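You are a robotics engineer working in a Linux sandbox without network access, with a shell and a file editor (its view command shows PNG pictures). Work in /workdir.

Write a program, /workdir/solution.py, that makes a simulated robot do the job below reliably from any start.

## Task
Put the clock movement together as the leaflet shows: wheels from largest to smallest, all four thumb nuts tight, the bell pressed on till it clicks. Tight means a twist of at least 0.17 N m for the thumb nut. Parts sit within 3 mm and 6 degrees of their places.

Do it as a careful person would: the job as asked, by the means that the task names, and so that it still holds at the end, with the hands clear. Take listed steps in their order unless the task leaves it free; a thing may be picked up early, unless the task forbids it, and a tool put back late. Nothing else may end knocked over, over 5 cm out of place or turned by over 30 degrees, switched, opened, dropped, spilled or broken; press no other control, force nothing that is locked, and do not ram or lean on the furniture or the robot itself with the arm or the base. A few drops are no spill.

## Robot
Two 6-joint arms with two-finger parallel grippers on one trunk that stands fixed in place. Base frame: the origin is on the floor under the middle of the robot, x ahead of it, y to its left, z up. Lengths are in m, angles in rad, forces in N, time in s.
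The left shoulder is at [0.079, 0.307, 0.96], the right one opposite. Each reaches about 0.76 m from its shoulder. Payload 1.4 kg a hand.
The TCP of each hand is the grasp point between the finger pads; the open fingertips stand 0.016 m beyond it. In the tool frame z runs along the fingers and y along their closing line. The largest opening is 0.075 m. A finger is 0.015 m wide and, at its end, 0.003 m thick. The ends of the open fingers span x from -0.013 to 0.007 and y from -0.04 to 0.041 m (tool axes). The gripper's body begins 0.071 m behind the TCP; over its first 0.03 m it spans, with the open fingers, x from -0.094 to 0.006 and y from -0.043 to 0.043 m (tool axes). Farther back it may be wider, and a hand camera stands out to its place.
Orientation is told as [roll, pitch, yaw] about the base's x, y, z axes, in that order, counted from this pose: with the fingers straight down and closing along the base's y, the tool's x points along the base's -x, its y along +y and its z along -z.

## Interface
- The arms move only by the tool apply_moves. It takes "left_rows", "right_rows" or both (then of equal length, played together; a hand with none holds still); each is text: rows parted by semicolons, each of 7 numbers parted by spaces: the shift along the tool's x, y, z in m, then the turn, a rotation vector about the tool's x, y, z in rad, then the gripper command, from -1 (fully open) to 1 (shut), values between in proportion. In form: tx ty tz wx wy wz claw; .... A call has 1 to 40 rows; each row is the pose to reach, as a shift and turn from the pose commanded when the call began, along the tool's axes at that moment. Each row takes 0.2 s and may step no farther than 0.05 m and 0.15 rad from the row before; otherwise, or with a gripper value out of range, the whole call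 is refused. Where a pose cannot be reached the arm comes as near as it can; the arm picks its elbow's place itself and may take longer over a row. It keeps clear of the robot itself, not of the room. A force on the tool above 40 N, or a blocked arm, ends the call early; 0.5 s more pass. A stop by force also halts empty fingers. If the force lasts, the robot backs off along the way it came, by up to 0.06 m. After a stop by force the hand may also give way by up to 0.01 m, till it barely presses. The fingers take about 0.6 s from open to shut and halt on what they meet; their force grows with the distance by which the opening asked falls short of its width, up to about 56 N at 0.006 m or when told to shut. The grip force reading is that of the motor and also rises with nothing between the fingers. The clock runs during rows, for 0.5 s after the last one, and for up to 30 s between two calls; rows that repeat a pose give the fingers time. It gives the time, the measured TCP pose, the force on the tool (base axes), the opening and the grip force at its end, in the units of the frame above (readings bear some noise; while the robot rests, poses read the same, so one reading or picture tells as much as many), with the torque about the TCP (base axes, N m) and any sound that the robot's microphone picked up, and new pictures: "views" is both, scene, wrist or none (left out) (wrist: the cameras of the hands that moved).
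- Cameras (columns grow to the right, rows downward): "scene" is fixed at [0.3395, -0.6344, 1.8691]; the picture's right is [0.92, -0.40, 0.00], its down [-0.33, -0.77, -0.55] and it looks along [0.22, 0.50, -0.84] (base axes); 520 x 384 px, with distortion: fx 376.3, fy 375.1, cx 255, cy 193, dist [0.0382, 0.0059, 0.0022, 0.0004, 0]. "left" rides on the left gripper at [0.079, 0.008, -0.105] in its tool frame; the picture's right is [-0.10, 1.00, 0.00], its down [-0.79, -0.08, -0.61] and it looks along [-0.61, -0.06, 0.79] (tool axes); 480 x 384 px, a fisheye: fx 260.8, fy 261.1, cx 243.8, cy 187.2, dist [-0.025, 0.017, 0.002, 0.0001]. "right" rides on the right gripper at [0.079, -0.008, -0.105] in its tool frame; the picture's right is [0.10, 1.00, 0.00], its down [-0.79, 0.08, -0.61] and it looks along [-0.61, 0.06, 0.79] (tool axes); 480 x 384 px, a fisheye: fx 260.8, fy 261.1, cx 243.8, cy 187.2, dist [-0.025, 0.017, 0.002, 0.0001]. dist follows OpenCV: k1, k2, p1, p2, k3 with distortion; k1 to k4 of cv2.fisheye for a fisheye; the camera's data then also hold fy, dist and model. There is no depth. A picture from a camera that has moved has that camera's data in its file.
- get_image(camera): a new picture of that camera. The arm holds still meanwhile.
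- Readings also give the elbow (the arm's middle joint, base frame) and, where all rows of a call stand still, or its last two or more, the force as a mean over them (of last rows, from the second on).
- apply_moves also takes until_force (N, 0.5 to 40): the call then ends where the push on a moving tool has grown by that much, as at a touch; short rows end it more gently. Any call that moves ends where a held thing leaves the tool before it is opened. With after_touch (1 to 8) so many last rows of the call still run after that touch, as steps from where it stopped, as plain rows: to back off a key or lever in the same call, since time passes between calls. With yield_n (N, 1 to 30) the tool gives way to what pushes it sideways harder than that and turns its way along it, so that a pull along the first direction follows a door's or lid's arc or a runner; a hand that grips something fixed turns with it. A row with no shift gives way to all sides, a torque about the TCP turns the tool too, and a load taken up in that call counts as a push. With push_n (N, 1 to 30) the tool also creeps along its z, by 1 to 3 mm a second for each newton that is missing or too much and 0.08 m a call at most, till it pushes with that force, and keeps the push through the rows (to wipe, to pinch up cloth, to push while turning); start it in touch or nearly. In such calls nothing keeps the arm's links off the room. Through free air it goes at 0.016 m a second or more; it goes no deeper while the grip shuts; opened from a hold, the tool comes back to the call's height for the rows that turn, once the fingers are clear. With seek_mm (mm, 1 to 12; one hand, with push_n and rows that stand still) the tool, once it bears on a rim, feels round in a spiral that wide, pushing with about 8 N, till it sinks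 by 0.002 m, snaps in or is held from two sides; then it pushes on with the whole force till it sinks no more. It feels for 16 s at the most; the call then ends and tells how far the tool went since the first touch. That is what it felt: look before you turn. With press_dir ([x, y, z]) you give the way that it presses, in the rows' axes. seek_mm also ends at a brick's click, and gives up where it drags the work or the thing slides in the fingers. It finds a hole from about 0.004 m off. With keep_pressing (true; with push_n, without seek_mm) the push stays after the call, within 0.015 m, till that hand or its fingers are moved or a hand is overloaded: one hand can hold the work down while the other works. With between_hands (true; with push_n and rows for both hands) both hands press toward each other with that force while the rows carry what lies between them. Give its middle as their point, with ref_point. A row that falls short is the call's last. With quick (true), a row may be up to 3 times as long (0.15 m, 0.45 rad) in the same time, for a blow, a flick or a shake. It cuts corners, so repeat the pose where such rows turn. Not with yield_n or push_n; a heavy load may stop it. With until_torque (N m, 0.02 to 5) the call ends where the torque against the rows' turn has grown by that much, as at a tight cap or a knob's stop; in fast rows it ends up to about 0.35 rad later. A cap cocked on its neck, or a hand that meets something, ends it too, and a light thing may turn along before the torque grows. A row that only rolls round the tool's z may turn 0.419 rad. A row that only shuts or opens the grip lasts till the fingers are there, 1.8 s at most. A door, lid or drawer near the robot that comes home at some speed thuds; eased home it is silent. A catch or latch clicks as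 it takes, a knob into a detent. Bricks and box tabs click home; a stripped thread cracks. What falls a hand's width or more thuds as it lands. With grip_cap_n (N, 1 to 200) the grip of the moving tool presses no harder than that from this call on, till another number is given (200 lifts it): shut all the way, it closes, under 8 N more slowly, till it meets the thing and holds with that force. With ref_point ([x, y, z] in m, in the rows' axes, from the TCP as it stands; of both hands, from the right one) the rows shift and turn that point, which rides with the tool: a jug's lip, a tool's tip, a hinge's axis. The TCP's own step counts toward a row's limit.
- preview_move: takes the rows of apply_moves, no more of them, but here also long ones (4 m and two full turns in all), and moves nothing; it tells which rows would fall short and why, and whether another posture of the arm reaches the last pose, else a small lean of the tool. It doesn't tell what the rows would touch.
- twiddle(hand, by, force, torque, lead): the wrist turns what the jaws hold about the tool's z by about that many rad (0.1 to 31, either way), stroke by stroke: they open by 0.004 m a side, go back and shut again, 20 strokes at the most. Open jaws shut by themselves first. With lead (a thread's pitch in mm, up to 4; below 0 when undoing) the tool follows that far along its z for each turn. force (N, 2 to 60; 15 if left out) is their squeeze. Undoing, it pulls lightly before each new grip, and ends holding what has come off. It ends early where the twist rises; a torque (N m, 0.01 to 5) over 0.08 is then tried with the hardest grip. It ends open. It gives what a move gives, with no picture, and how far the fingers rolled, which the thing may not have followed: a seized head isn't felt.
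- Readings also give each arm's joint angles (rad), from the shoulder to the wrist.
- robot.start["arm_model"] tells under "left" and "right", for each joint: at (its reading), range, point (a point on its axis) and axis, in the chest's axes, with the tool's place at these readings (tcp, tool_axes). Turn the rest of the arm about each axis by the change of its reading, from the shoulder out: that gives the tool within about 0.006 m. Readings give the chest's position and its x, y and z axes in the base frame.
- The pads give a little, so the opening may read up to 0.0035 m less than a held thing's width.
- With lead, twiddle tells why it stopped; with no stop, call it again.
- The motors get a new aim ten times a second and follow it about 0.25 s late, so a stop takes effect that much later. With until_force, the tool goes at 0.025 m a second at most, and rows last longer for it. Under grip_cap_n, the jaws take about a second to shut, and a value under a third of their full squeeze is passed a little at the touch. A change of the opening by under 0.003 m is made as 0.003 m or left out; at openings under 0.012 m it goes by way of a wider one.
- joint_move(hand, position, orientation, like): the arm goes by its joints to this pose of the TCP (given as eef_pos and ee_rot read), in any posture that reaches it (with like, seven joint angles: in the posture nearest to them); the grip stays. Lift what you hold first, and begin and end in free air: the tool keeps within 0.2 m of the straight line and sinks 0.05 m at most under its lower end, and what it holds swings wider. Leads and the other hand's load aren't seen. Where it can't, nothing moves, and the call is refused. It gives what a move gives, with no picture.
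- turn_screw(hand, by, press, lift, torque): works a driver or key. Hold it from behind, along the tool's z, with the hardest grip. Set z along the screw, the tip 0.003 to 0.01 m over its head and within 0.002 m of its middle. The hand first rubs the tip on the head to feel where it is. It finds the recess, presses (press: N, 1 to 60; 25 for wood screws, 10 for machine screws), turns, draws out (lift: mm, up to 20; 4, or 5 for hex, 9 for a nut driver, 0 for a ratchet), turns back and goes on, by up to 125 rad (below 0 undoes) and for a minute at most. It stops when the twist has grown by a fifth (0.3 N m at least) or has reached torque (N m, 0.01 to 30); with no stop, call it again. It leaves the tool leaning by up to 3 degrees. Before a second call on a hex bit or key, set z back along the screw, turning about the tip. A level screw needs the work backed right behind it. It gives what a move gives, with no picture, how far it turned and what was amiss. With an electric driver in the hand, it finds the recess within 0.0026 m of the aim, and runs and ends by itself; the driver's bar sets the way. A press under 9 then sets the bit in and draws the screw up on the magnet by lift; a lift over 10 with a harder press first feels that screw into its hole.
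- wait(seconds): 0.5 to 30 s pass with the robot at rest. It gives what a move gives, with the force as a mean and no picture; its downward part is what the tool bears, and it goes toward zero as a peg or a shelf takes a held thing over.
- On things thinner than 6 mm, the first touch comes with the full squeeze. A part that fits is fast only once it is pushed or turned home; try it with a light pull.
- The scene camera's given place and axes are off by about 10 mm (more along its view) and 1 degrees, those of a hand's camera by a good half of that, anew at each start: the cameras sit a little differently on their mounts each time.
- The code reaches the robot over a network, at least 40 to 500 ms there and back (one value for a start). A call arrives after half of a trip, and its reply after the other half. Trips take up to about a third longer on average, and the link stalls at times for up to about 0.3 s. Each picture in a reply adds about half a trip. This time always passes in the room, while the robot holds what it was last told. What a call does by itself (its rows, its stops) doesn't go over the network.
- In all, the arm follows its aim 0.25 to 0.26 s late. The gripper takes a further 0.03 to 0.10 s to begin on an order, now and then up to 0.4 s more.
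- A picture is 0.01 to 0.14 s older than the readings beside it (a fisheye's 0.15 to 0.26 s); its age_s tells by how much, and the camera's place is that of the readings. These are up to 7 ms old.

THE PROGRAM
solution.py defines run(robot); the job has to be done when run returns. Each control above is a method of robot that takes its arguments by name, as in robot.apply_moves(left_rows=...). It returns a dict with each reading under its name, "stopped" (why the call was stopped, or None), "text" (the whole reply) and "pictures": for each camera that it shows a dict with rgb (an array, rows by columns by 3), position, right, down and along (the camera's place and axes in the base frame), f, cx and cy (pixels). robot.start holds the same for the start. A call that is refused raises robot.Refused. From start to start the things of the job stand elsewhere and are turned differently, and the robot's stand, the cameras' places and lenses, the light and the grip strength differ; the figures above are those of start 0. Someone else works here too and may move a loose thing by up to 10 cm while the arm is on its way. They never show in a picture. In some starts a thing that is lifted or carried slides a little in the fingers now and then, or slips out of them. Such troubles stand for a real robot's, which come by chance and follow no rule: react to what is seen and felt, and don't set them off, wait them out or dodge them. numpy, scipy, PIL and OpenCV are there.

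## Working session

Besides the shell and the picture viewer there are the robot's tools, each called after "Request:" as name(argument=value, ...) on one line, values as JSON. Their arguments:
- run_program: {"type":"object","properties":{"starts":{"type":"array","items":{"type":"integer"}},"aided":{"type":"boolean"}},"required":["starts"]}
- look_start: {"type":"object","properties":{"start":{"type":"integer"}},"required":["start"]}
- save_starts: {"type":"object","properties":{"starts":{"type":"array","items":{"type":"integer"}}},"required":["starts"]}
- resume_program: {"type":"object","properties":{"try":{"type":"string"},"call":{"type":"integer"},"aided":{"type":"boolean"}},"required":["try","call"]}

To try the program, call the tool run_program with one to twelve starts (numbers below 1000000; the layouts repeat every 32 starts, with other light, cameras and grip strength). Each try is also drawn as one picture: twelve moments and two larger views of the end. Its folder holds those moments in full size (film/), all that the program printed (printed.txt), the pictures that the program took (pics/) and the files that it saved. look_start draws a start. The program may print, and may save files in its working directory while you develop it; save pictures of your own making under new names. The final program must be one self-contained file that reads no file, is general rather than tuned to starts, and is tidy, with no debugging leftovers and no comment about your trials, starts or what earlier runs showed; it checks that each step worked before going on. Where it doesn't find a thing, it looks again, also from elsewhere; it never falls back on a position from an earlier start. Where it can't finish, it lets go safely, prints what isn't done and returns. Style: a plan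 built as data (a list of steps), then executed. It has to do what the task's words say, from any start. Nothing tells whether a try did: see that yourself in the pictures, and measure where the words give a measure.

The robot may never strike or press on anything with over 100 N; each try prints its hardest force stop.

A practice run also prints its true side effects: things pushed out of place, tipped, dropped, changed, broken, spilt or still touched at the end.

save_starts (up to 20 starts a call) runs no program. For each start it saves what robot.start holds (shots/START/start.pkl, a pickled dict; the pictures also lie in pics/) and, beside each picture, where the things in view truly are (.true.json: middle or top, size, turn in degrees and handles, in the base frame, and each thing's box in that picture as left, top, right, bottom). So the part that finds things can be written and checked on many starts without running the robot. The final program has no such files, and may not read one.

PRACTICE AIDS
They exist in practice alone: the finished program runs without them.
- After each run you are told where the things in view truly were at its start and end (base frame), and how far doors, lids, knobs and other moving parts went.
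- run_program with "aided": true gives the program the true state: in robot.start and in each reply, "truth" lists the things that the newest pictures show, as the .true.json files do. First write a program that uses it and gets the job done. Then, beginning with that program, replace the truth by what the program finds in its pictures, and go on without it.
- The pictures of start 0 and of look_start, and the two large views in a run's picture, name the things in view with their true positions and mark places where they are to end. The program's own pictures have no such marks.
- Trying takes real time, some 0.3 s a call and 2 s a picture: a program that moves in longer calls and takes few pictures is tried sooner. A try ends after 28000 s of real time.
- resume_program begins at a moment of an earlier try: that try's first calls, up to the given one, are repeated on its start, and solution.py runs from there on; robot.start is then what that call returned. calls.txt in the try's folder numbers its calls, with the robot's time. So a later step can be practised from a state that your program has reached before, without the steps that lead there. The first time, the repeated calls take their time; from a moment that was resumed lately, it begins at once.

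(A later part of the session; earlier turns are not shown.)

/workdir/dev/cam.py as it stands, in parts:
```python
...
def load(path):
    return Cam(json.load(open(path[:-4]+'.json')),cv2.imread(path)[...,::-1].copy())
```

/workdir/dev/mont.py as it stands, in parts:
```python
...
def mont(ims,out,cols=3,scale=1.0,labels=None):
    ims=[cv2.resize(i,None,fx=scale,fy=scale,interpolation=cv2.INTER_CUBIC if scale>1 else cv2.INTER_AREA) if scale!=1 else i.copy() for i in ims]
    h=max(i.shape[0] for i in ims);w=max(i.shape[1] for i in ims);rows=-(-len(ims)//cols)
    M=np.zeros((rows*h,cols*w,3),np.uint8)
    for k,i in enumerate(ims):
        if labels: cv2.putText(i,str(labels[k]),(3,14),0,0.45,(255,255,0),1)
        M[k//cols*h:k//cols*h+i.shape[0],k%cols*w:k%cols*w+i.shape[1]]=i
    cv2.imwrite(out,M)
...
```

```bash
cd /workdir; cat src/50_arm.py; cat dev/xlib.py
```

```text
# ---------------------------------------------------------------- moving an arm

PINCH = np.array([-1.5, 0, 11.5]) * MM


def pinching(place, heading, tilt):
    """The tool pose that has the spot between the fingertips at this place."""
    return hand_pose(place, heading, tilt) @ pose(-PINCH)


def between(a, b, part):
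    turn = Rotation.from_matrix(b[:3, :3] @ a[:3, :3].T).as_rotvec()
    return pose(a[:3, 3] + (b[:3, 3] - a[:3, 3]) * part, spin(turn * part) @ a[:3, :3])


def straight(a, b, stride=0.02):
    step = step_between(a, b)
    count = max(1, math.ceil(np.linalg.norm(step[:3]) / stride), math.ceil(np.linalg.norm(step[3:]) / 0.13))
    return [between(a, b, (k + 1) / count) for k in range(count)]


class Arm(Limb):
    """Moves are lists of joint angles as the robot reads them; tool poses are true ones."""
    TREMOR = np.array([11, 25, -25, 20, 20, 20]) / 1000
    WRIST_TREMOR = np.array([0, 0, 0, 17, 19, 17]) / 1000

    def __init__(self, robot, belief, side):
        super().__init__(belief, side, robot.start)
        self.robot, self.claw, self.reply = robot, -1.0, robot.start
        self.aim, self.sag, self.sag_gain = self.joints, np.zeros(6), 1.0

    @property
    def force(self):
        return np.array(self.reply[self.side + '_contact_force'])

    def heading_to(self, place):
        return math.atan2(place[1] - SHOULDER[self.side][1], place[0] - SHOULDER[self.side][0])

    def pose_at(self, joints):
        return tool_pose(self.side, joints + self.offsets.value) @ self.play.value

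    def joints_at(self, tool):
        return joints_for(self.side, tool @ inverse(self.play.value))[0] - self.offsets.value

    def aim_at(self, tool):
        return self.joints_at(tool) + self.sag

    def room(self, tool):
        """By how much the pose is within reach, in rad of the joint that is nearest to its end."""
        joints, spare = joints_for(self.side, tool)
        read = joints - self.offsets.value
        return min((read - JOINT_LOW).min(), (JOINT_HIGH - read).min(), read[2] - 0.58, spare * 30)

    def set_opening(self, opening):
        self.claw = float(np.clip(1 - opening / 0.0375, -1, 1))

    def send(self, aims, look=False, **options):
        """Plays the aims in as many calls as it takes; tells whether they ran to their end."""
        while aims:
            part, aims, start = aims[:40], aims[40:], tool_pose(self.side, self.aim)
            steps = [step_between(start, tool_pose(self.side, aim)) for aim in part]
            rows = ';'.join(' '.join(f'{value:.6f}' for value in (*step, self.claw)) for step in steps)
            views = 'wrist' if look and not aims else 'none'
            self.reply = self.robot.apply_moves(**{self.side + '_rows': rows}, views=views, **options)
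            self.read(self.reply)
            self.aim = part[-1]
            if self.reply['stopped']:
                self.aim, self.sag_gain = self.joints, 1.0
                return False
        return True

    def sync(self):
        """In free air: after a stop the robot's own aim is unknown, and a move by the joints sets it anew."""
        tool, self.aim, self.sag, self.sag_gain = tool_pose(self.side, self.joints), self.joints, np.zeros(6), 1.0
        self.reply = self.robot.joint_move(hand=self.side, position=list(tool[:3, 3]), like=self.reply[self.side + '_joint angles'],
                                           orientation=list(Rotation.from_matrix(tool[:3, :3] @ DOWN).as_euler('xyz')))
        self.read(self.reply)

    def sweep(self, start, end, stride=0.035):
        count = 1
        while True:
            aims = [start + (end - start) * k / count for k in range(count + 1)]
            tools = [tool_pose(self.side, aim) for aim in aims]
            steps = np.array([step_between(a, b) for a, b in zip(tools, tools[1:])])
            excess = max(np.linalg.norm(steps[:, :3], axis=1).max() / stride, np.linalg.norm(steps[:, 3:], axis=1).max() / 0.12)
            if excess <= 1:
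                return aims[1:]
            count = max(count + 1, int(count * excess))

    def through(self, tools, stride=0.035):
        """Aims that lead from the present one through these poses."""
        aims = [self.aim]
        for tool in tools:
            aims += self.sweep(aims[-1], self.aim_at(tool), stride)
        return aims[1:]

    def line(self, tool, stride=0.02):
        return self.through(straight(self.pose_at(self.aim - self.sag), tool, stride))

    def raised(self, tool, height):
        """The pose lifted to a height, and drawn toward the shoulder as far as the reach asks."""
        tool = shifted(tool, UP * max(0, height - tool[2, 3]))
        inward = unit((SHOULDER[self.side] - tool[:3, 3]) * [1, 1, 0])
        for _ in range(60):
            if self.joints_at(tool)[2] > 0.66:
                break
            tool = shifted(tool, inward * 0.003)
        return tool

    def route(self, tool, height):
        """Aims that go up to a height, across, and down to the pose."""
        return self.through([self.raised(self.pose, height), self.raised(tool, height), tool])

    @staticmethod
    def tremor(aim, size, count=8):
        """A fading tremor frees the joints from their friction, so that they come to rest on their aim."""
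        return [aim + size * (1 - k / count) * (-1) ** k for k in range(count + 1)]

    def settle(self, aims, look=True):
        done = self.send(aims + self.tremor(aims[-1], self.TREMOR), look)
        if done:
            self.sag = self.sag + self.sag_gain * (self.aim - self.joints - self.sag)
            self.sag_gain = max(0.35, self.sag_gain / 2)
        return done

    def trim(self, change, look=False):
        """Turns the wrist's joints by a little while friction holds the others."""
        aim = np.r_[self.aim[:3], (self.joints + self.sag + change)[3:]]
        return self.send(self.tremor(aim, self.WRIST_TREMOR, 6), look)

    def nod(self, angle, look=False):
        """Lowers the tool by the shoulder alone: on that arc the other joints' friction cannot lead it astray."""
        aims = self.sweep(self.aim, self.aim + [0, angle, 0, 0, 0, 0], 0.003)
        return self.send(aims + aims[-1:] * 2, look)


import pickle,time
np.set_printoptions(precision=2,suppress=True,linewidth=200)
class Log:
    def __init__(s,robot):
        s.r=robot;s.start=robot.start;s.Refused=robot.Refused;s.log=[('start',{},robot.start)];s.label=None;s.T=robot.start.get('truth',[])
    def __getattr__(s,n):
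        f=getattr(s.r,n)
        def g(**k):
            out=f(**k);s.log.append((n,dict(k,tag=(s.label,)),out))
            if out.get('truth'): s.T=out['truth']
            return out
        return g
    def save(s): pickle.dump(s.log,open('log.pkl','wb'))
SH={'clock back plate':BACK_PLATE,'clock front plate':FRONT_PLATE,'copper bell':BELL,'thumb nut':NUT,'blued pillar':PILLAR,'spring barrel':WHEELS[0],'large wheel':WHEELS[1],'middle wheel':WHEELS[2],'small wheel':WHEELS[3]}
LOGF=open('log.txt','w')
def say(*a): print(*a,file=LOGF,flush=True)
def slide(h,along=1.,across=.3,turn=1.5,side=.1,yaw=.01,ax=None):
    C=np.diag(spread(side,along,side,yaw)**2)
    y=ax;x=np.cross(y,UP)
    for v in (np.r_[x*across*MM,0,0,0],np.r_[np.cross(y,-UP*h),y]*turn*DEG): C=C+np.outer(v,v)
    return C
class X:
    def __init__(s,robot,home=True):
        s.r=r=Log(robot);s.B=B=Filter()
        for h in SHOULDER:
            if h not in r.start.get('pictures',{}): r.start.setdefault('pictures',{})[h]=r.get_image(camera=h)['pictures'][h]
        s.arms={h:Arm(r,B,h) for h in SHOULDER};s.L,s.R=s.arms['left'],s.arms['right'];s.things=[];s.n=0;s.fits={}
        for A in (s.L,s.R):
            say('mount',A.fit_mount(r.start['pictures'][A.side]));A.held=None;home and s.home(A,True)
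        TT=[t for t in r.get_image(camera='scene')['truth']+r.start.get('truth',[]) if t['name'] in SH]
        for t in TT:
            if not any(th.name==t['name'] and np.linalg.norm(th.place[:2]-t['centre'][:2])<.01 for th in s.things):
                th=Thing(B,t['name'],SH[t['name']]);th.put(None,upright(*t['centre'][:2],t['foot_top_z'][0],t['yaw']*DEG),spread(2,.3,.1,.001 if th.shape.round else 1));s.things.append(th)
        P=[p for p in s.get('blued pillar') if p.place[2]<.775];s.plate=s.get('clock back plate')[0]
        for th in s.things:
            loc=inverse(s.plate.pose)@th.pose
            if th is not s.plate and loc[2,3]>.025:
                at=min(STUDS+PINS+[(0,0)],key=lambda a:np.linalg.norm(np.array(a)*MM-loc[:2,3]));th.put(s.plate,upright(at[0]*MM,at[1]*MM,loc[2,3],0 if th.shape.round else round(yaw_of(loc)/math.pi)*math.pi),spread(.5,.5,.3,.01 if th.shape.round else .3))
        if len(P)==4:
            s.tray=tr=Thing(B,'tray',TRAY);c=np.mean([p.place for p in P],0);tr.put(None,upright(c[0],c[1],BENCH,yaw_of(P[0].pose))@pose((.001,.0376,0)),spread(2,.2,.1,1));s.things.append(tr)
    def get(s,n): return [t for t in s.things if t.name==n]
    def home(s,A,jm=False):
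        sg=1 if A.side=='left' else -1;T=hand_pose((.25,.45*sg,.98),.6*sg,.1)
        if jm:
            A.read(s.r.joint_move(hand=A.side,position=list(T[:3,3]),orientation=list(Rotation.from_matrix(T[:3,:3]@DOWN).as_euler('xyz'))));A.aim=joints_for(A.side,T)[0]
        else: A.send(A.route(T,.95))
    def clearance(s,tool,opening,skip=()):
        P=carried(tool,hand_points(opening));d=P[:,2].min()-BENCH+.003
        for t in s.things:
            if t not in skip and not isinstance(t.bearer,Arm) and np.linalg.norm(t.place-tool[:3,3])<.3: d=min(d,t.shape.distance(carried(inverse(t.pose),P)).min())
        return d
    def best(s,A,p,ups,tilt,opening,skip,hds=None):
        out=[]
        for hd in (A.heading_to(p)+np.arange(-90,91,15)*DEG if hds is None else hds):
            rm=min(A.room(pinching(p+UP*u,hd,tilt)) for u in ups)
            if rm>.07:
                c=s.clearance(pinching(p,hd,tilt),opening,skip);out.append((min(c/MM,7)-abs(wrapped(hd-A.heading_to(p)))*1.5,hd,c))
        return max(out) if out else None
    def choose(s,A,th,h,goal,top,width,yaw=None):
        C=[]
        for t in np.arange(8,50,3)*DEG:
            if yaw is not None:
                for hd in A.heading_to(th.place)+np.arange(-90,91,6)*DEG:
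                    h2=A.heading_to(goal)+wrapped(hd+yaw-yaw_of(th.pose)-A.heading_to(goal),math.pi);a=s.best(A,th.place+UP*h,(0,.04),t,width+.02,[th],[hd]);b=a and s.best(A,goal+UP*h,(0,top+.016),t,width+.009,[th],[h2])
                    if b: C.append((a[0]+b[0]-t/DEG*.15,t,a[1],b[1],a[2],b[2]))
                continue
            a=s.best(A,th.place+UP*h,(0,.04),t,width+.02,[th]);b=a and s.best(A,goal+UP*h,(0,top+.016),t,width+.009,[th])
            if b: C.append((a[0]+b[0]-t/DEG*.15,t,a[1],b[1],a[2],b[2]))
            if len(C)>3: break
        return max(C) if C else None
    def look(s,A,first=(),doubt=None,absorb=True):
        if A.side not in A.reply.get('pictures',{}): A.reply['pictures']=s.r.get_image(camera=A.side)['pictures']
        lk=Look(A,A.reply['pictures'][A.side],s.things);s.n=len(s.r.log)-1
        for th in sorted(s.things,key=lambda t:(t.shape.round,t not in first,-lk.shown(t))):
            if th is A.held:
                f=lk.fits[th]=lk.try_fit(th);C=slide(th.h,2,.5,3,.3,.01 if th.shape.round else 2,th.local.value[1,:3]);E,C0=s.B.expect(*A.question(th));g=lk.picture.fit(th.shape,E,C0+C,lk.screens(th));d=step_between(E,g.pose)
                say('  held %.2f %.2f'%(f.score,g.score),'foot',th.pose[:3,:3]@d[:3]/MM,'turn',d[3:]@th.local.value[1,:3]/DEG)
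                if absorb=='all' or g.score>f.score+.1:
                    if absorb!='all': say('  MOVED IN HAND')
                    s.B.loosen(th.local,C if absorb!='all' else C/4);s.B.absorb(*A.question(th),g)
            else: lk.see(th,doubt if th in first and doubt is not None else (None if th.shape.round else spread(6,3,1.5,3)))
        say('  look',s.n,' '.join(f'{t.name[0]}{t.name.split()[-1][0]}{t.name[6:7]}:{f.score:.2f}' for t,f in lk.fits.items()),'play',step_between(np.eye(4),A.play.value)[:3]/MM)
        s.fits[s.n]=[f.detail for f in lk.fits.values()]
        return lk
    def settle(s,A,T,height=None,look=True):
        A.settle(A.route(T,height) if height else A.line(T),look);s.report(A,T,'settle')
    def report(s,A,T,what):
        o=A.reply;extra={k:v for k,v in o.items() if not k.startswith(('left_','right_','left joints','right joints','chest','text','time','pictures','truth','stopped'))}
        say(what,len(s.r.log)-1,'err',(A.pose[:3,3]-T[:3,3])/MM,'lag',((A.aim-A.joints)*1000).round(),'F',o[A.side+'_contact_force'],'M',o[A.side+'_ft_torque'],'open',o[A.side+'_opening'],o[A.side+'_grasp_force'],(o['stopped'] or '')[:90],extra or '')
    def truth(s,name,near=None):
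        L=[t for t in s.r.T if t['name']==name]
        if near is not None: L.sort(key=lambda t:np.linalg.norm(np.array(t['centre'])-near))
        return [(t['centre'],t['yaw'],t['tilt'],t['foot_top_z']) for t in L[:1]]
    def tilt(s,A,pts,dyaw=0,lo=5):
        for t in np.arange(lo,55)*DEG:
            if all(A.room(pinching(p,A.heading_to(p)+dyaw,t))>.06 for p in pts): return t
    def calibrate(s,A,things):
        for th in things:
            for dy,z in ((0,.17),(-.6,.13),(.6,.13)):
                p=th.place*[1,1,0]+UP*(z+BENCH+(.04 if th is s.plate else 0));t=s.tilt(A,[p],dy,10)
                if t is None or t>.7: continue
                h=A.heading_to(p)+dy;p=p-np.array([math.cos(h),math.sin(h),0])*(z*math.tan(t+.2)-.05);t=s.tilt(A,[p],dy,10)
                s.settle(A,pinching(p,h,t),.93);s.look(A,[th])
        say('offsets',A.offsets.value/DEG)
    def pick(s,A,th,h,width,tilt,hd,cap=200):
        G=lambda up:pinching(th.place+UP*(h+up),hd,tilt);A.set_opening(width+.02)
        s.settle(A,G(.035),.93);s.look(A,[th],spread(4,.3,.1,.01))
        s.settle(A,G(.007));s.look(A,[th],spread(2,.3,.1,.01))
        for i in range(3):
            s.settle(A,G(0));s.look(A,[th]);e=(A.pose[:3,3]-G(0)[:3,3])/MM
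            if np.hypot(*e[:2])<1.6 and abs(e[2])<2: break
        A.claw=1;A.send([A.aim]*6,True,grip_cap_n=cap);s.report(A,G(0),'grip')
        was=th.pose;loc=inverse(A.pose)@th.pose;say('in hand',carried(loc,UP*h)/MM,loc[:3,2])
        ax=unit(loc[:3,2]*[1,0,1]);x=unit(loc[:3,0]-ax*(loc[:3,0]@ax));Rm=np.c_[x,np.cross(ax,x),ax];p=carried(loc,UP*h)*[1,0,1]
        th.put(A,pose(p-ax*h,Rm),spread(.5,.5,.7,.01 if th.shape.round else 1));th.h=h;A.held=th;s.look(A,[th],absorb='all')
        A.sag_gain=1;A.send(A.line(shifted(A.pose,UP*.05),.008),True);s.report(A,A.pose,'lift')
        if A.opening<.003:
            A.held=None;th.put(None,was,spread(3,.3,.1,.01 if th.shape.round else 5));say('SLIPPED',s.truth(th.name,th.place));return s.pick(A,th,h,width,tilt,hd,cap)
        s.look(A,[th],absorb='all');say('in hand',carried(th.local.value,UP*h)/MM,th.local.value[:3,2],'est',carried(th.pose,UP*th.shape.points[:,2].max()/2)/MM,s.truth(th.name,th.place))
    def holding(s,A,th,place,hd,yaw=None):
        loc=th.local.value;ax=loc[:3,2];T=hand_pose((0,0,0),hd,math.atan2(-ax[0],-ax[2]));v=T[:3,:3]@ax;T=pose(axes=spin(np.cross(v,UP)))@T
        if yaw is not None: T=upright(0,0,0,wrapped(yaw-yaw_of(T@loc),math.pi))@T
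        return shifted(T,place-(T@loc)[:3,3])
    def landing(s,A,th,q,z):
        q=q.copy()
        for _ in range(3):
            P=A.pose_at(q)@th.local.value;r=np.linalg.norm(P[:2,3]-SHOULDER[A.side][:2])-.02;q[1]+=(P[2,3]-z)/r
        return A.pose_at(q)@th.local.value,q[1]
    def miss(s,A,th,q,goal):
        P=s.landing(A,th,q,goal[2,3])[0];return np.r_[P[:2,3]-goal[:2,3],0 if th.shape.round else wrapped(yaw_of(P)-yaw_of(goal),math.pi)*.07]
    def thread(s,A,th,seat,top,hd,offsets=((0,0),(0,0),(1.8,0),(-1.8,0),(0,1.5),(0,-1.5),(3.5,0),(-3.5,0)),catch=.003,lower=True):
        Rh=spin(UP*hd);yaw=lambda:None if th.shape.round else yaw_of(seat())
        for n,off in enumerate(offsets):
            goal=lambda:shifted(seat(),UP*top+Rh@[off[0]*MM,off[1]*MM,0])
            def hover():
                q=A.joints_at(s.holding(A,th,goal()[:3,3],hd,yaw()));q[1]=s.landing(A,th,q,goal()[2,3]+.010)[1];return A.pose_at(q)
            if n==0: s.settle(A,shifted(hover(),UP*.008),.95);s.look(A,[th])
            for i in range(4):
                s.settle(A,hover());s.look(A,[th]);e=s.miss(A,th,A.joints,goal());say('  miss',e/MM,'height',(th.place-goal()[:3,3])[2]/MM)
                if np.linalg.norm(e)<.003 and th.place[2]-goal()[2,3]>.004: break
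            for k in range(2):
                if np.linalg.norm(e)<.0006: break
                for i in range(4):
                    J=np.array([(s.miss(A,th,A.joints+d,goal())-e)/1e-3 for d in np.eye(6)[3:]*1e-3]).T
                    d=-np.linalg.solve(J.T@J+np.diag([1e-5,1e-5,1e-2 if th.shape.round else 1e-5]),J.T@e);A.trim(np.r_[0,0,0,d]);e=s.miss(A,th,A.joints,goal());say('  trim',d*1000,'->',e/MM)
                    if np.linalg.norm(e)<.0005: break
                s.look(A,[th]);e=s.miss(A,th,A.joints,goal());say('  seen',e/MM)
            s.f0=f0=A.force[2];q0=A.joints.copy();a0=A.aim.copy();need=s.landing(A,th,A.joints,goal()[2,3]-.001)[1]-A.joints[1];A.nod(need+.008);still=0
            for i in range(10):
                dz=(th.place-goal()[:3,3])/MM;say('  nod',Rh.T@dz,'dq',((A.joints-q0)*1000).round(),'lag2 %.0f'%((A.aim-A.joints-A.sag)[1]*1000),'dF %.1f'%(A.force[2]-f0))
                if dz[2]<-catch/MM-2 or still>=3 or A.force[2]-f0>6: break
                A.nod(.006);still=still+1 if (th.place-goal()[:3,3])[2]/MM>dz[2]-.7 else 0
            s.look(A,[th]);dz=Rh.T@(th.place-shifted(seat(),UP*top)[:3,3])/MM;ok=dz[2]<-catch/MM
            say('TRY',th.name[:6],n,off,'aimed',Rh.T[:2,:2]@e[:2]/MM,'end',dz,'IN' if ok else 'OUT','dF %.1f'%(A.force[2]-f0),[t[2:] for t in s.truth(th.name,th.place)])
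            if not lower: return True
            if ok: break
            A.send(A.sweep(A.aim,a0-[0,.015,0,0,0,0]))
        else: return False
        A.send(A.line(s.holding(A,th,seat()[:3,3]-UP*.007,hd,yaw()),.004)+[],False)
        for i in range(4):
            s.report(A,s.holding(A,th,seat()[:3,3],hd,yaw()),'lower')
            if A.force[2]-f0>4: break
            A.send(A.line(shifted(A.pose_at(A.aim-A.sag),-UP*.004),.004)*2)
        s.look(A,[th]);say('DOWN',th.name[:6],Rh.T@(th.place-seat()[:3,3])/MM,s.truth(th.name,th.place))
        return True
    def let_go(s,A,th,bearer,local,width,up=.055):
        A.set_opening(width+.009);A.send([A.aim]*3);A.held=None;A.sag_gain=1;A.sag=A.sag*0
        if not th.shape.round and abs(wrapped(yaw_of(th.pose)-yaw_of(bearer.pose@local)))>1.6: local=local@upright(0,0,0,math.pi)
        th.put(bearer,local,spread(.5,1,.5,.01 if th.shape.round else .5));s.B.loosen(s.plate.local,spread(.5,0,0,.3));s.report(A,A.pose,'open')
        A.send(A.line(A.raised(A.pose,A.pose[2,3]+up),.008),True);s.look(A,[th]);say('SEAT',th.name[:6],step_between(local,th.local.value)[:3]/MM,s.truth(th.name,th.place),s.truth('clock back plate'))
    def mount(s,A,th,h,width,at,top):
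        local=pose(np.array(at)*MM);seat=lambda:s.plate.pose@local;c=s.choose(A,th,h,seat()[:3,3],top,width,None if th.shape.round else yaw_of(seat()));say('=====',th.name,c and np.array(c)/[1,DEG,DEG,DEG,MM,MM])
        if c is None: return False
        s.pick(A,th,h,width,c[1],c[2])
        if not s.thread(A,th,seat,top,c[3]): return False
        s.let_go(A,th,s.plate,local,width);return True
    def save(s): s.r.save();pickle.dump(s.fits,open('fits.pkl','wb'))
```

```bash
cd /workdir; cat dev/x3.py dev/x4.py dev/x5.py dev/x6.py dev/x7.py dev/x8.py; cat dev/lay.py dev/v1.py dev/viz.py dev/mk.sh dev/build.sh
```

```text
def run(robot):
    x=X(robot);A=x.L
    try:
        x.calibrate(A,[x.plate,x.tray])
        for name,h,at in zip(['spring barrel','large wheel','middle wheel','small wheel'],[.0255,.028,.031,.035],PINS):
            if not x.mount(A,x.get(name)[0],h,.0142,(*at,PLATE_TOP),.0335): return
        for th,at in zip(x.get('blued pillar'),STUDS):
            if not x.mount(A,th,.031,.016,(*at,PLATE_TOP),.056): return
        x.home(A)
    finally: x.save()
def run(robot):
    x=X(robot);A=x.R
    try:
        F=x.get('clock front plate')[0]
        x.calibrate(A,[x.plate,F])
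        if not x.mount(A,F,.014,.013,(0,0,73),.0145): return
        x.home(A)
    finally: x.save()
def run(robot):
    x=X(robot);A=x.R
    try:
        F=x.get('clock front plate')[0]
        x.calibrate(A,[x.plate])
        N=min(x.get('thumb nut'),key=lambda t:np.linalg.norm(t.place-SHOULDER['right']))
        at=min(STUDS,key=lambda a:np.linalg.norm(carried(x.plate.pose,np.array([*a,76])*MM)-SHOULDER['right']))
        seat=lambda:x.plate.pose@pose(np.array([*at,76])*MM);tilt=10*DEG;h=.009;W=.0252
        b=x.best(A,N.place+UP*h,(0,.04),tilt,W+.02,[N]);say(b)
        x.pick(A,N,h,W,tilt,b[1]);h0=A.heading_to(seat()[:3,3]);R=70*DEG
        x.thread(A,N,seat,.011,h0+R,lower=False)
        x.report(A,A.pose,'touch');say(x.truth('thumb nut',N.place))
        def rep(w):
            x.report(A,A.pose,w);say('   est',(N.place-seat()[:3,3])/MM,'truth',x.truth('thumb nut',N.place),x.truth('clock back plate'),[l for l in A.reply['text'].split('\n') if 'sound' in l or 'hear' in l])
        z=(N.place-seat()[:3,3])[2]-.003;keep=N.local.value.copy()
        def arc(a,b,z0,z1):
            n=int(abs(b-a)/.11)+1;out=[]
            for k in range(1,n+1):
                N.local.value=keep;out.append(x.holding(A,N,seat()[:3,3]+UP*(z0+(z1-z0)*k/n),h0+a+(b-a)*k/n))
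            return A.through(out)
        for i in range(8):
            A.send(arc(R,0,z,z-.0003),True,until_torque=.25);rep('half')
            A.send(arc(0,-R,z-.0003,z-.0006),True,until_torque=.25);rep('turn');z-=.0006
            A.set_opening(W+.008);A.send([A.aim]*3,True);rep('open')
            A.send(arc(-R,R,z+.003,z+.003));A.settle([A.aim],False);A.claw=1;A.send([A.aim]*4,True);rep('shut')
        A.set_opening(W+.008);A.send([A.aim]*3);A.send(A.line(shifted(A.pose,UP*.04),.008),True);rep('up')
    finally: x.save()
def run(robot):
    x=X(robot,False);A=x.R
    try:
        F=x.get('clock front plate')[0];W=.0252;tilt=10*DEG
        N=[t for t in x.get('thumb nut') if t.bearer][0];A.set_opening(W+.01)
        A.send(A.line(A.raised(A.pose,.93)))
        x.calibrate(A,[x.plate])
        h0=A.heading_to(N.place);R=70*DEG
        def rep(w):
            x.report(A,A.pose,w);say('   truth',x.truth('thumb nut',N.place),x.truth('clock back plate'))
        G=lambda a,up=0:pinching(N.place+UP*(.009+up),h0+a,tilt)
        arc=lambda a,b,up=0:A.through([G(a+(b-a)*k/n,up) for n in [int(abs(b-a)/.11)+1] for k in range(1,n+1)])
        x.settle(A,G(R,.03),.93);x.look(A,[N],spread(1,2,.1,.01));x.settle(A,G(R,.0));x.look(A,[N])
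        for i in range(14):
            A.settle(A.line(G(R)),False);A.claw=1;A.send([A.aim]*3)
            ok=A.send(arc(R,-R),True,until_torque=.15);rep('turn')
            if not ok:
                say(A.reply['text'])
                a=wrapped(yaw_of(A.pose@DOWN4)-h0);say('stopped at',a/DEG)
                if a>-.6 : break
            A.set_opening(W+.008);A.send([A.aim]*3);A.send(arc(-R,R,.002));N.local.value[2,3]-=.00038
        A.set_opening(W+.008);A.send([A.aim]*3,True);rep('open');A.send(arc(a,R,.002));A.settle(A.line(G(R)),True);x.look(A,[N]);A.settle(A.line(G(R)),False);A.claw=1;A.send([A.aim]*3,True);rep('shut')
        a=R
        for i in range(22):
            A.send(arc(a,a-.04)*2,i%2==1);a-=.04;rep('step %d %.1f'%(i,yaw_of(A.pose@DOWN4)/DEG))
            if 'crack' in A.reply['text']: say(A.reply['text']);break
            if abs((A.aim-A.joints)[5])>.16: break
        A.set_opening(W+.008);A.send([A.aim]*4,True);rep('open');A.send(A.line(A.raised(A.pose,.93),.008),True);rep('up')
        Bl=x.get('copper bell')[0];seat=lambda:x.plate.pose@pose(np.array([0,0,73+23-10])*MM)
        c=x.choose(A,Bl,.023,seat()[:3,3],.024,.014);say('bell',c);x.pick(A,Bl,.023,.014,c[1],c[2])
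        x.thread(A,Bl,seat,.020,c[3],lower=False)
        for i in range(25):
            A.send(A.line(shifted(A.pose_at(A.aim-A.sag),-UP*.003),.004)*2,i%2==0);x.report(A,x.holding(A,Bl,seat()[:3,3],c[3]),'press');say('   ',x.truth('copper bell'))
            if 'click' in A.reply['text'] or A.reply['stopped']: say(A.reply['text']);break
        A.send([A.aim]*2,True);say('   ',x.truth('copper bell'))
        A.send(A.sweep(A.aim,A.joints+A.sag));A.set_opening(.024);A.send([A.aim]*4);A.send(A.line(A.raised(A.pose,.95),.008),True);say('   ',x.truth('copper bell'))
    finally: x.save()
DOWN4=pose(axes=DOWN)
DOWN4=pose(axes=DOWN)
def nuts(robot):
    x=X(robot);A=x.R
    try:
        F=x.get('clock front plate')[0];W=.0252;tilt=8*DEG
        N=[t for t in x.get('thumb nut') if t.bearer][0];A.set_opening(W+.01)
        x.calibrate(A,[x.plate])
        Bl=x.get('copper bell')[0];seat=lambda:x.plate.pose@pose(np.array([0,0,73+23-10])*MM)
        c=x.choose(A,Bl,.025,seat()[:3,3],.024,.014);say('bell',c);x.pick(A,Bl,.025,.014,c[1],c[2])
        x.thread(A,Bl,seat,.010,c[3],lower=False)
        for i in range(25):
            A.send(A.line(shifted(A.pose_at(A.aim-A.sag),-UP*.004),.004)*2,i%2==0);x.report(A,x.holding(A,Bl,seat()[:3,3],c[3]),'press');say('   ',x.truth('copper bell'))
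            if 'click' in A.reply['text'] or A.reply['stopped'] or A.force[2]>30: say(A.reply['text']);break
        A.send([A.aim]*2,True);say('   ',x.truth('copper bell'))
        A.send(A.sweep(A.aim,A.joints+A.sag));A.set_opening(.04);A.send([A.aim]*4);A.held=None;Bl.put(x.plate,pose(np.array([0,0,86])*MM),spread(1,3,1,.01));A.send(A.line(A.raised(A.pose,.95),.008),True);say('   ',x.truth('copper bell'));A.sync()
        h0=A.heading_to(N.place)-.5;R=40*DEG
        def rep(w):
            x.report(A,A.pose,w);say('   truth',x.truth('thumb nut',N.place),x.truth('clock back plate')[0][:2])
            if 'crack' in A.reply['text']: say(A.reply['text'])
        G=lambda a,up=0:pinching(N.place+UP*(.009+up),h0+a,tilt)
        arc=lambda a,b,up=0:A.through([G(a+(b-a)*k/n,up) for n in [int(abs(b-a)/.08)+1] for k in range(1,n+1)])
        A.set_opening(W+.01);x.settle(A,G(R,.03),.93);x.look(A,[N],spread(1,2,.1,.01));x.settle(A,G(R,.0));x.look(A,[N]);x.settle(A,G(R,.0));x.look(A,[N])
        for i in range(7):
            A.settle(A.line(G(R)),False);A.claw=1;A.send([A.aim]*3)
            for a,b in ((R,0),(0,-R)):
                ok=A.send(arc(a,b),True,until_torque=.6);rep('turn')
                if not ok: break
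            A.set_opening(W+.008);A.send([A.aim]*3)
            if not ok: break
            A.send(arc(-R,R,.002))
        A.send(A.line(A.raised(A.pose,.93),.008));A.sync();tilt=0;h0=A.heading_to(N.place)
        x.settle(A,G(0,.03),.93);x.look(A,[N]);x.settle(A,G(0));x.look(A,[N]);x.settle(A,G(0))
        for tq in (.25,.5):
            o=x.r.twiddle(hand='right',by=6,torque=tq,lead=1);say(o['text']);x.r.get_image(camera='right');rep('twiddle')
        A.read(o);A.aim=A.joints;A.send(A.line(A.raised(A.pose,.93),.008))
    finally: x.save()
def drag(robot):
    x=X(robot)
    try:
        P=x.plate;mode='pin' if P.place[1]>.025 else 'stud'
        A=x.R if abs(yaw_of(P.pose))>2.95 else x.L
        x.calibrate(A,[P])
        at=PINS[1] if mode=='pin' else min(STUDS,key=lambda a:np.linalg.norm(carried(P.pose,np.array([*a,50])*MM)-SHOULDER[A.side]))
        z=50 if mode=='pin' else 48
        spot=lambda:carried(P.pose,np.array([*at,z])*MM);t=x.tilt(A,[spot(),spot()+UP*.05]);say(mode,A.side,t/DEG);hd=A.heading_to(spot());A.set_opening(.022)
        for up in (.045,.02,0,0):
            x.settle(A,pinching(spot()+UP*up,hd,t),.93 if up>.04 else None);x.look(A,[P])
        A.claw=1;A.send([A.aim]*4,True);x.report(A,A.pose,'grip');T=A.pose;goal=T;way=unit((np.array([.43,0,0])-P.place)*[1,1,0])
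        for i in range(14):
            goal=shifted(goal,way*.008)
            A.sag=A.sag+.6*(A.aim-A.joints-A.sag)*(i>0)
            A.send(A.through([goal],.004)+[A.aim_at(goal)],i%2==1);x.report(A,goal,'drag');say('   ',x.truth('clock back plate'))
        A.sag=A.sag*0;A.send(A.sweep(A.aim,A.joints));A.set_opening(.022);A.send([A.aim]*4,True);x.report(A,goal,'open');say('   ',x.truth('clock back plate'))
        A.send(A.line(A.raised(A.pose,.93),.008),True);say('   ',x.truth('clock back plate'))
    finally: x.save()
def run(robot): (nuts if robot.start['time']>10 else drag)(robot)
def run(robot):
    r=Log(robot);B=Filter();arms={h:Arm(r,B,h) for h in SHOULDER}
    T=[t for t in robot.start['truth'] if t['name']=='plate rest' or t['name']=='clock front plate'];xk=min(t['centre'][0] for t in T)+.23
    def view(A,hd,rho,z,tilt):
        sg=1 if A.side=='left' else -1
        for t in np.arange(tilt,40):
            T=hand_pose(SHOULDER[A.side]*[1,1,0]+[rho*math.cos(hd),rho*math.sin(hd),z],hd,t*DEG)
            if A.room(T)>.08: break
        A.send(A.through([T])+[A.aim_at(T)]*2,True)
    try:
        L,R=arms['left'],arms['right'];L.claw=R.claw=-1
        view(L,-.25,.25,.98,25);view(R,.25,.25,.98,25);view(R,-.5,.22,.98,5)
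        for A,hds in ((L,(8,-18,-44)),(R,(44,18,-8,-34))):
            for hd in hds: view(A,hd*DEG,min(.385,(xk-.31)/math.cos(hd*DEG)),.945,0)
            if A is L: view(L,.5,.22,.98,5)
    finally: r.save()
import pickle,json,glob
from core import *
def layout(i):
    T={}
    for f in glob.glob(f'/workdir/shots/{i}/pics/*.true.json'):
        d=json.load(open(f));d=d if isinstance(d,list) else d.get('things',d)
        for t in d:
            if 'size' in t: T[(t['name'],tuple(t['centre']))]=t
    return list(T.values())
if __name__=='__main__':
    W=270;M=np.full((4*300,8*W,3),255,np.uint8)
    for i in range(32):
        im=M[i//8*300:i//8*300+300,i%8*W:i%8*W+W];P=lambda x,y:(int((x-.22)*1000*.27*1.0+60),int((.52-y)*1000*.27))
        P=lambda x,y:(int((x-.1)*280+20),int((.5-y)*280))
        for s in SHOULDER.values():
            for r,c in ((.52,(200,230,200)),(.605,(200,200,240))): cv2.circle(im,P(*s[:2]),int(r*280),c,1)
        for t in layout(i):
            c=np.array(t['centre'][:2]);h=np.array(t['size'][:2])/2;R=spin(UP*t['yaw']*DEG)[:2,:2];col={'clock back plate':(0,100,200),'clock front plate':(0,190,220),'plate rest':(150,150,150),'thumb nut':(0,0,0),'copper bell':(0,0,255),'blued pillar':(255,0,0)}.get(t['name'],(0,150,0))
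            cv2.polylines(im,[np.array([P(*(c+R@(h*k))) for k in ([1,1],[1,-1],[-1,-1],[-1,1])])],True,col,1)
        cv2.putText(im,str(i),(3,14),0,.5,(0,0,0),1);cv2.rectangle(im,(0,0),(W-1,299),(0,0,0),1)
    cv2.imwrite('../tmp/m.png',M)
import pickle,sys,cv2,numpy as np
from mont import mont
run=sys.argv[1];L=pickle.load(open(f'../runs/{run}/log.pkl','rb'));F=pickle.load(open(f'../runs/{run}/fits.pkl','rb'))
z=float(sys.argv[2]);box=list(map(int,sys.argv[3].split(',')));cols=int(sys.argv[4]);ims=[];lb=[]
for a in sys.argv[5:]:
    raw=a.endswith('r');i=int(a.rstrip('r'));o=L[i][2];d=[v for k,v in o['pictures'].items() if k!='scene'][0]
    im=np.asarray(d['rgb'],np.float32)[...,::-1];im=(255*(im/max(120,np.percentile(im[box[1]:box[3],box[0]:box[2]],99.5))).clip(0,1)**.75).astype(np.uint8);im=cv2.resize(im,None,fx=z,fy=z,interpolation=cv2.INTER_CUBIC)
    if not raw:
      for dd in F.get(i,[]):
        for uv,w,g in zip(dd['pixels'],dd['weight'],dd['agrees']):
            if w>0:
                p=((uv+.5)*z-.5)*8;cv2.circle(im,(int(p[0]),int(p[1])),9,(0,255,0) if g>.4 else (255,0,255),-1,cv2.LINE_AA,3)
    ims.append(im[int(box[1]*z):int(box[3]*z),int(box[0]*z):int(box[2]*z)]);lb.append(a)
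mont(ims,'../tmp/m.png',cols,1,lb)
import cv2,numpy as np
from mont import mont
def draw(pic,fits,z=3,box=None,gamma=.75):
    a=pic.rgb[...,::-1];a=(255*(a/max(150,np.percentile(a,99.5))).clip(0,1)**gamma).astype(np.uint8)
    im=cv2.resize(a,None,fx=z,fy=z,interpolation=cv2.INTER_CUBIC);U=[]
    for f in fits:
        d=f.detail
        for uv,w,g in zip(d['pixels'],d['weight'],d['agrees']):
            if w>0:
                p=((uv+.5)*z-.5)*8;cv2.circle(im,(int(p[0]),int(p[1])),7 if z<3 else 9,(0,255,0) if g>.4 else (255,0,255),-1,cv2.LINE_AA,3);U.append(uv)
    if box is None: return im
    if len(box)==2:
        c=((np.min(U,0)+np.max(U,0))/2).astype(int) if U else np.array([240,100]);x=int(np.clip(c[0]-box[0]//2,0,480-box[0]));y=int(np.clip(c[1]-box[1]//2,0,384-box[1]));box=(x,y,x+box[0],y+box[1])
    return im[int(box[1]*z):int(box[3]*z),int(box[0]*z):int(box[2]*z)]
#!/bin/bash
cd /workdir/dev; ./build.sh; cat core.py xlib.py "$@" > ../solution.py
#!/bin/bash
cd /workdir/src; cat [0-9]*.py > ../dev/core.py
```

View /workdir/start0/pics/000_scene.png

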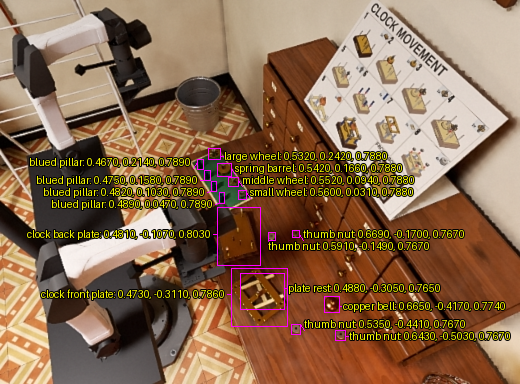

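```bash
cd /workdir/dev; cat mont.py; cat > s1.py <<'E'
import pickle,sys,cv2,numpy as np
from mont import mont
run=sys.argv[1];L=pickle.load(open(f'../runs/{run}/log.pkl','rb'));ims=[];lb=[]
for i in map(int,sys.argv[3:]):
    o=L[i][2];d=[v for k,v in o['pictures'].items() if k!='scene'][0]
    ims.append(np.asarray(d['rgb'],np.uint8)[:300,:,::-1]);lb.append(str(i))
mont(ims,'../tmp/m.png',int(sys.argv[2]),1,lb)
E
python s1.py 017_start12 3 1 2 4 5 6 8 9 10 11
```

```text
import sys,cv2,numpy as np
def mont(ims,out,cols=3,scale=1.0,labels=None):
    ims=[cv2.resize(i,None,fx=scale,fy=scale,interpolation=cv2.INTER_CUBIC if scale>1 else cv2.INTER_AREA) if scale!=1 else i.copy() for i in ims]
    h=max(i.shape[0] for i in ims);w=max(i.shape[1] for i in ims);rows=-(-len(ims)//cols)
    M=np.zeros((rows*h,cols*w,3),np.uint8)
    for k,i in enumerate(ims):
        if labels: cv2.putText(i,str(labels[k]),(3,14),0,0.45,(255,255,0),1)
        M[k//cols*h:k//cols*h+i.shape[0],k%cols*w:k%cols*w+i.shape[1]]=i
    cv2.imwrite(out,M)
if __name__=='__main__':
    fs=sys.argv[3:];mont([cv2.imread(f) for f in fs],'/workdir/tmp/m.png',int(sys.argv[1]),float(sys.argv[2]),[f.split('/')[-1] for f in fs])
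```

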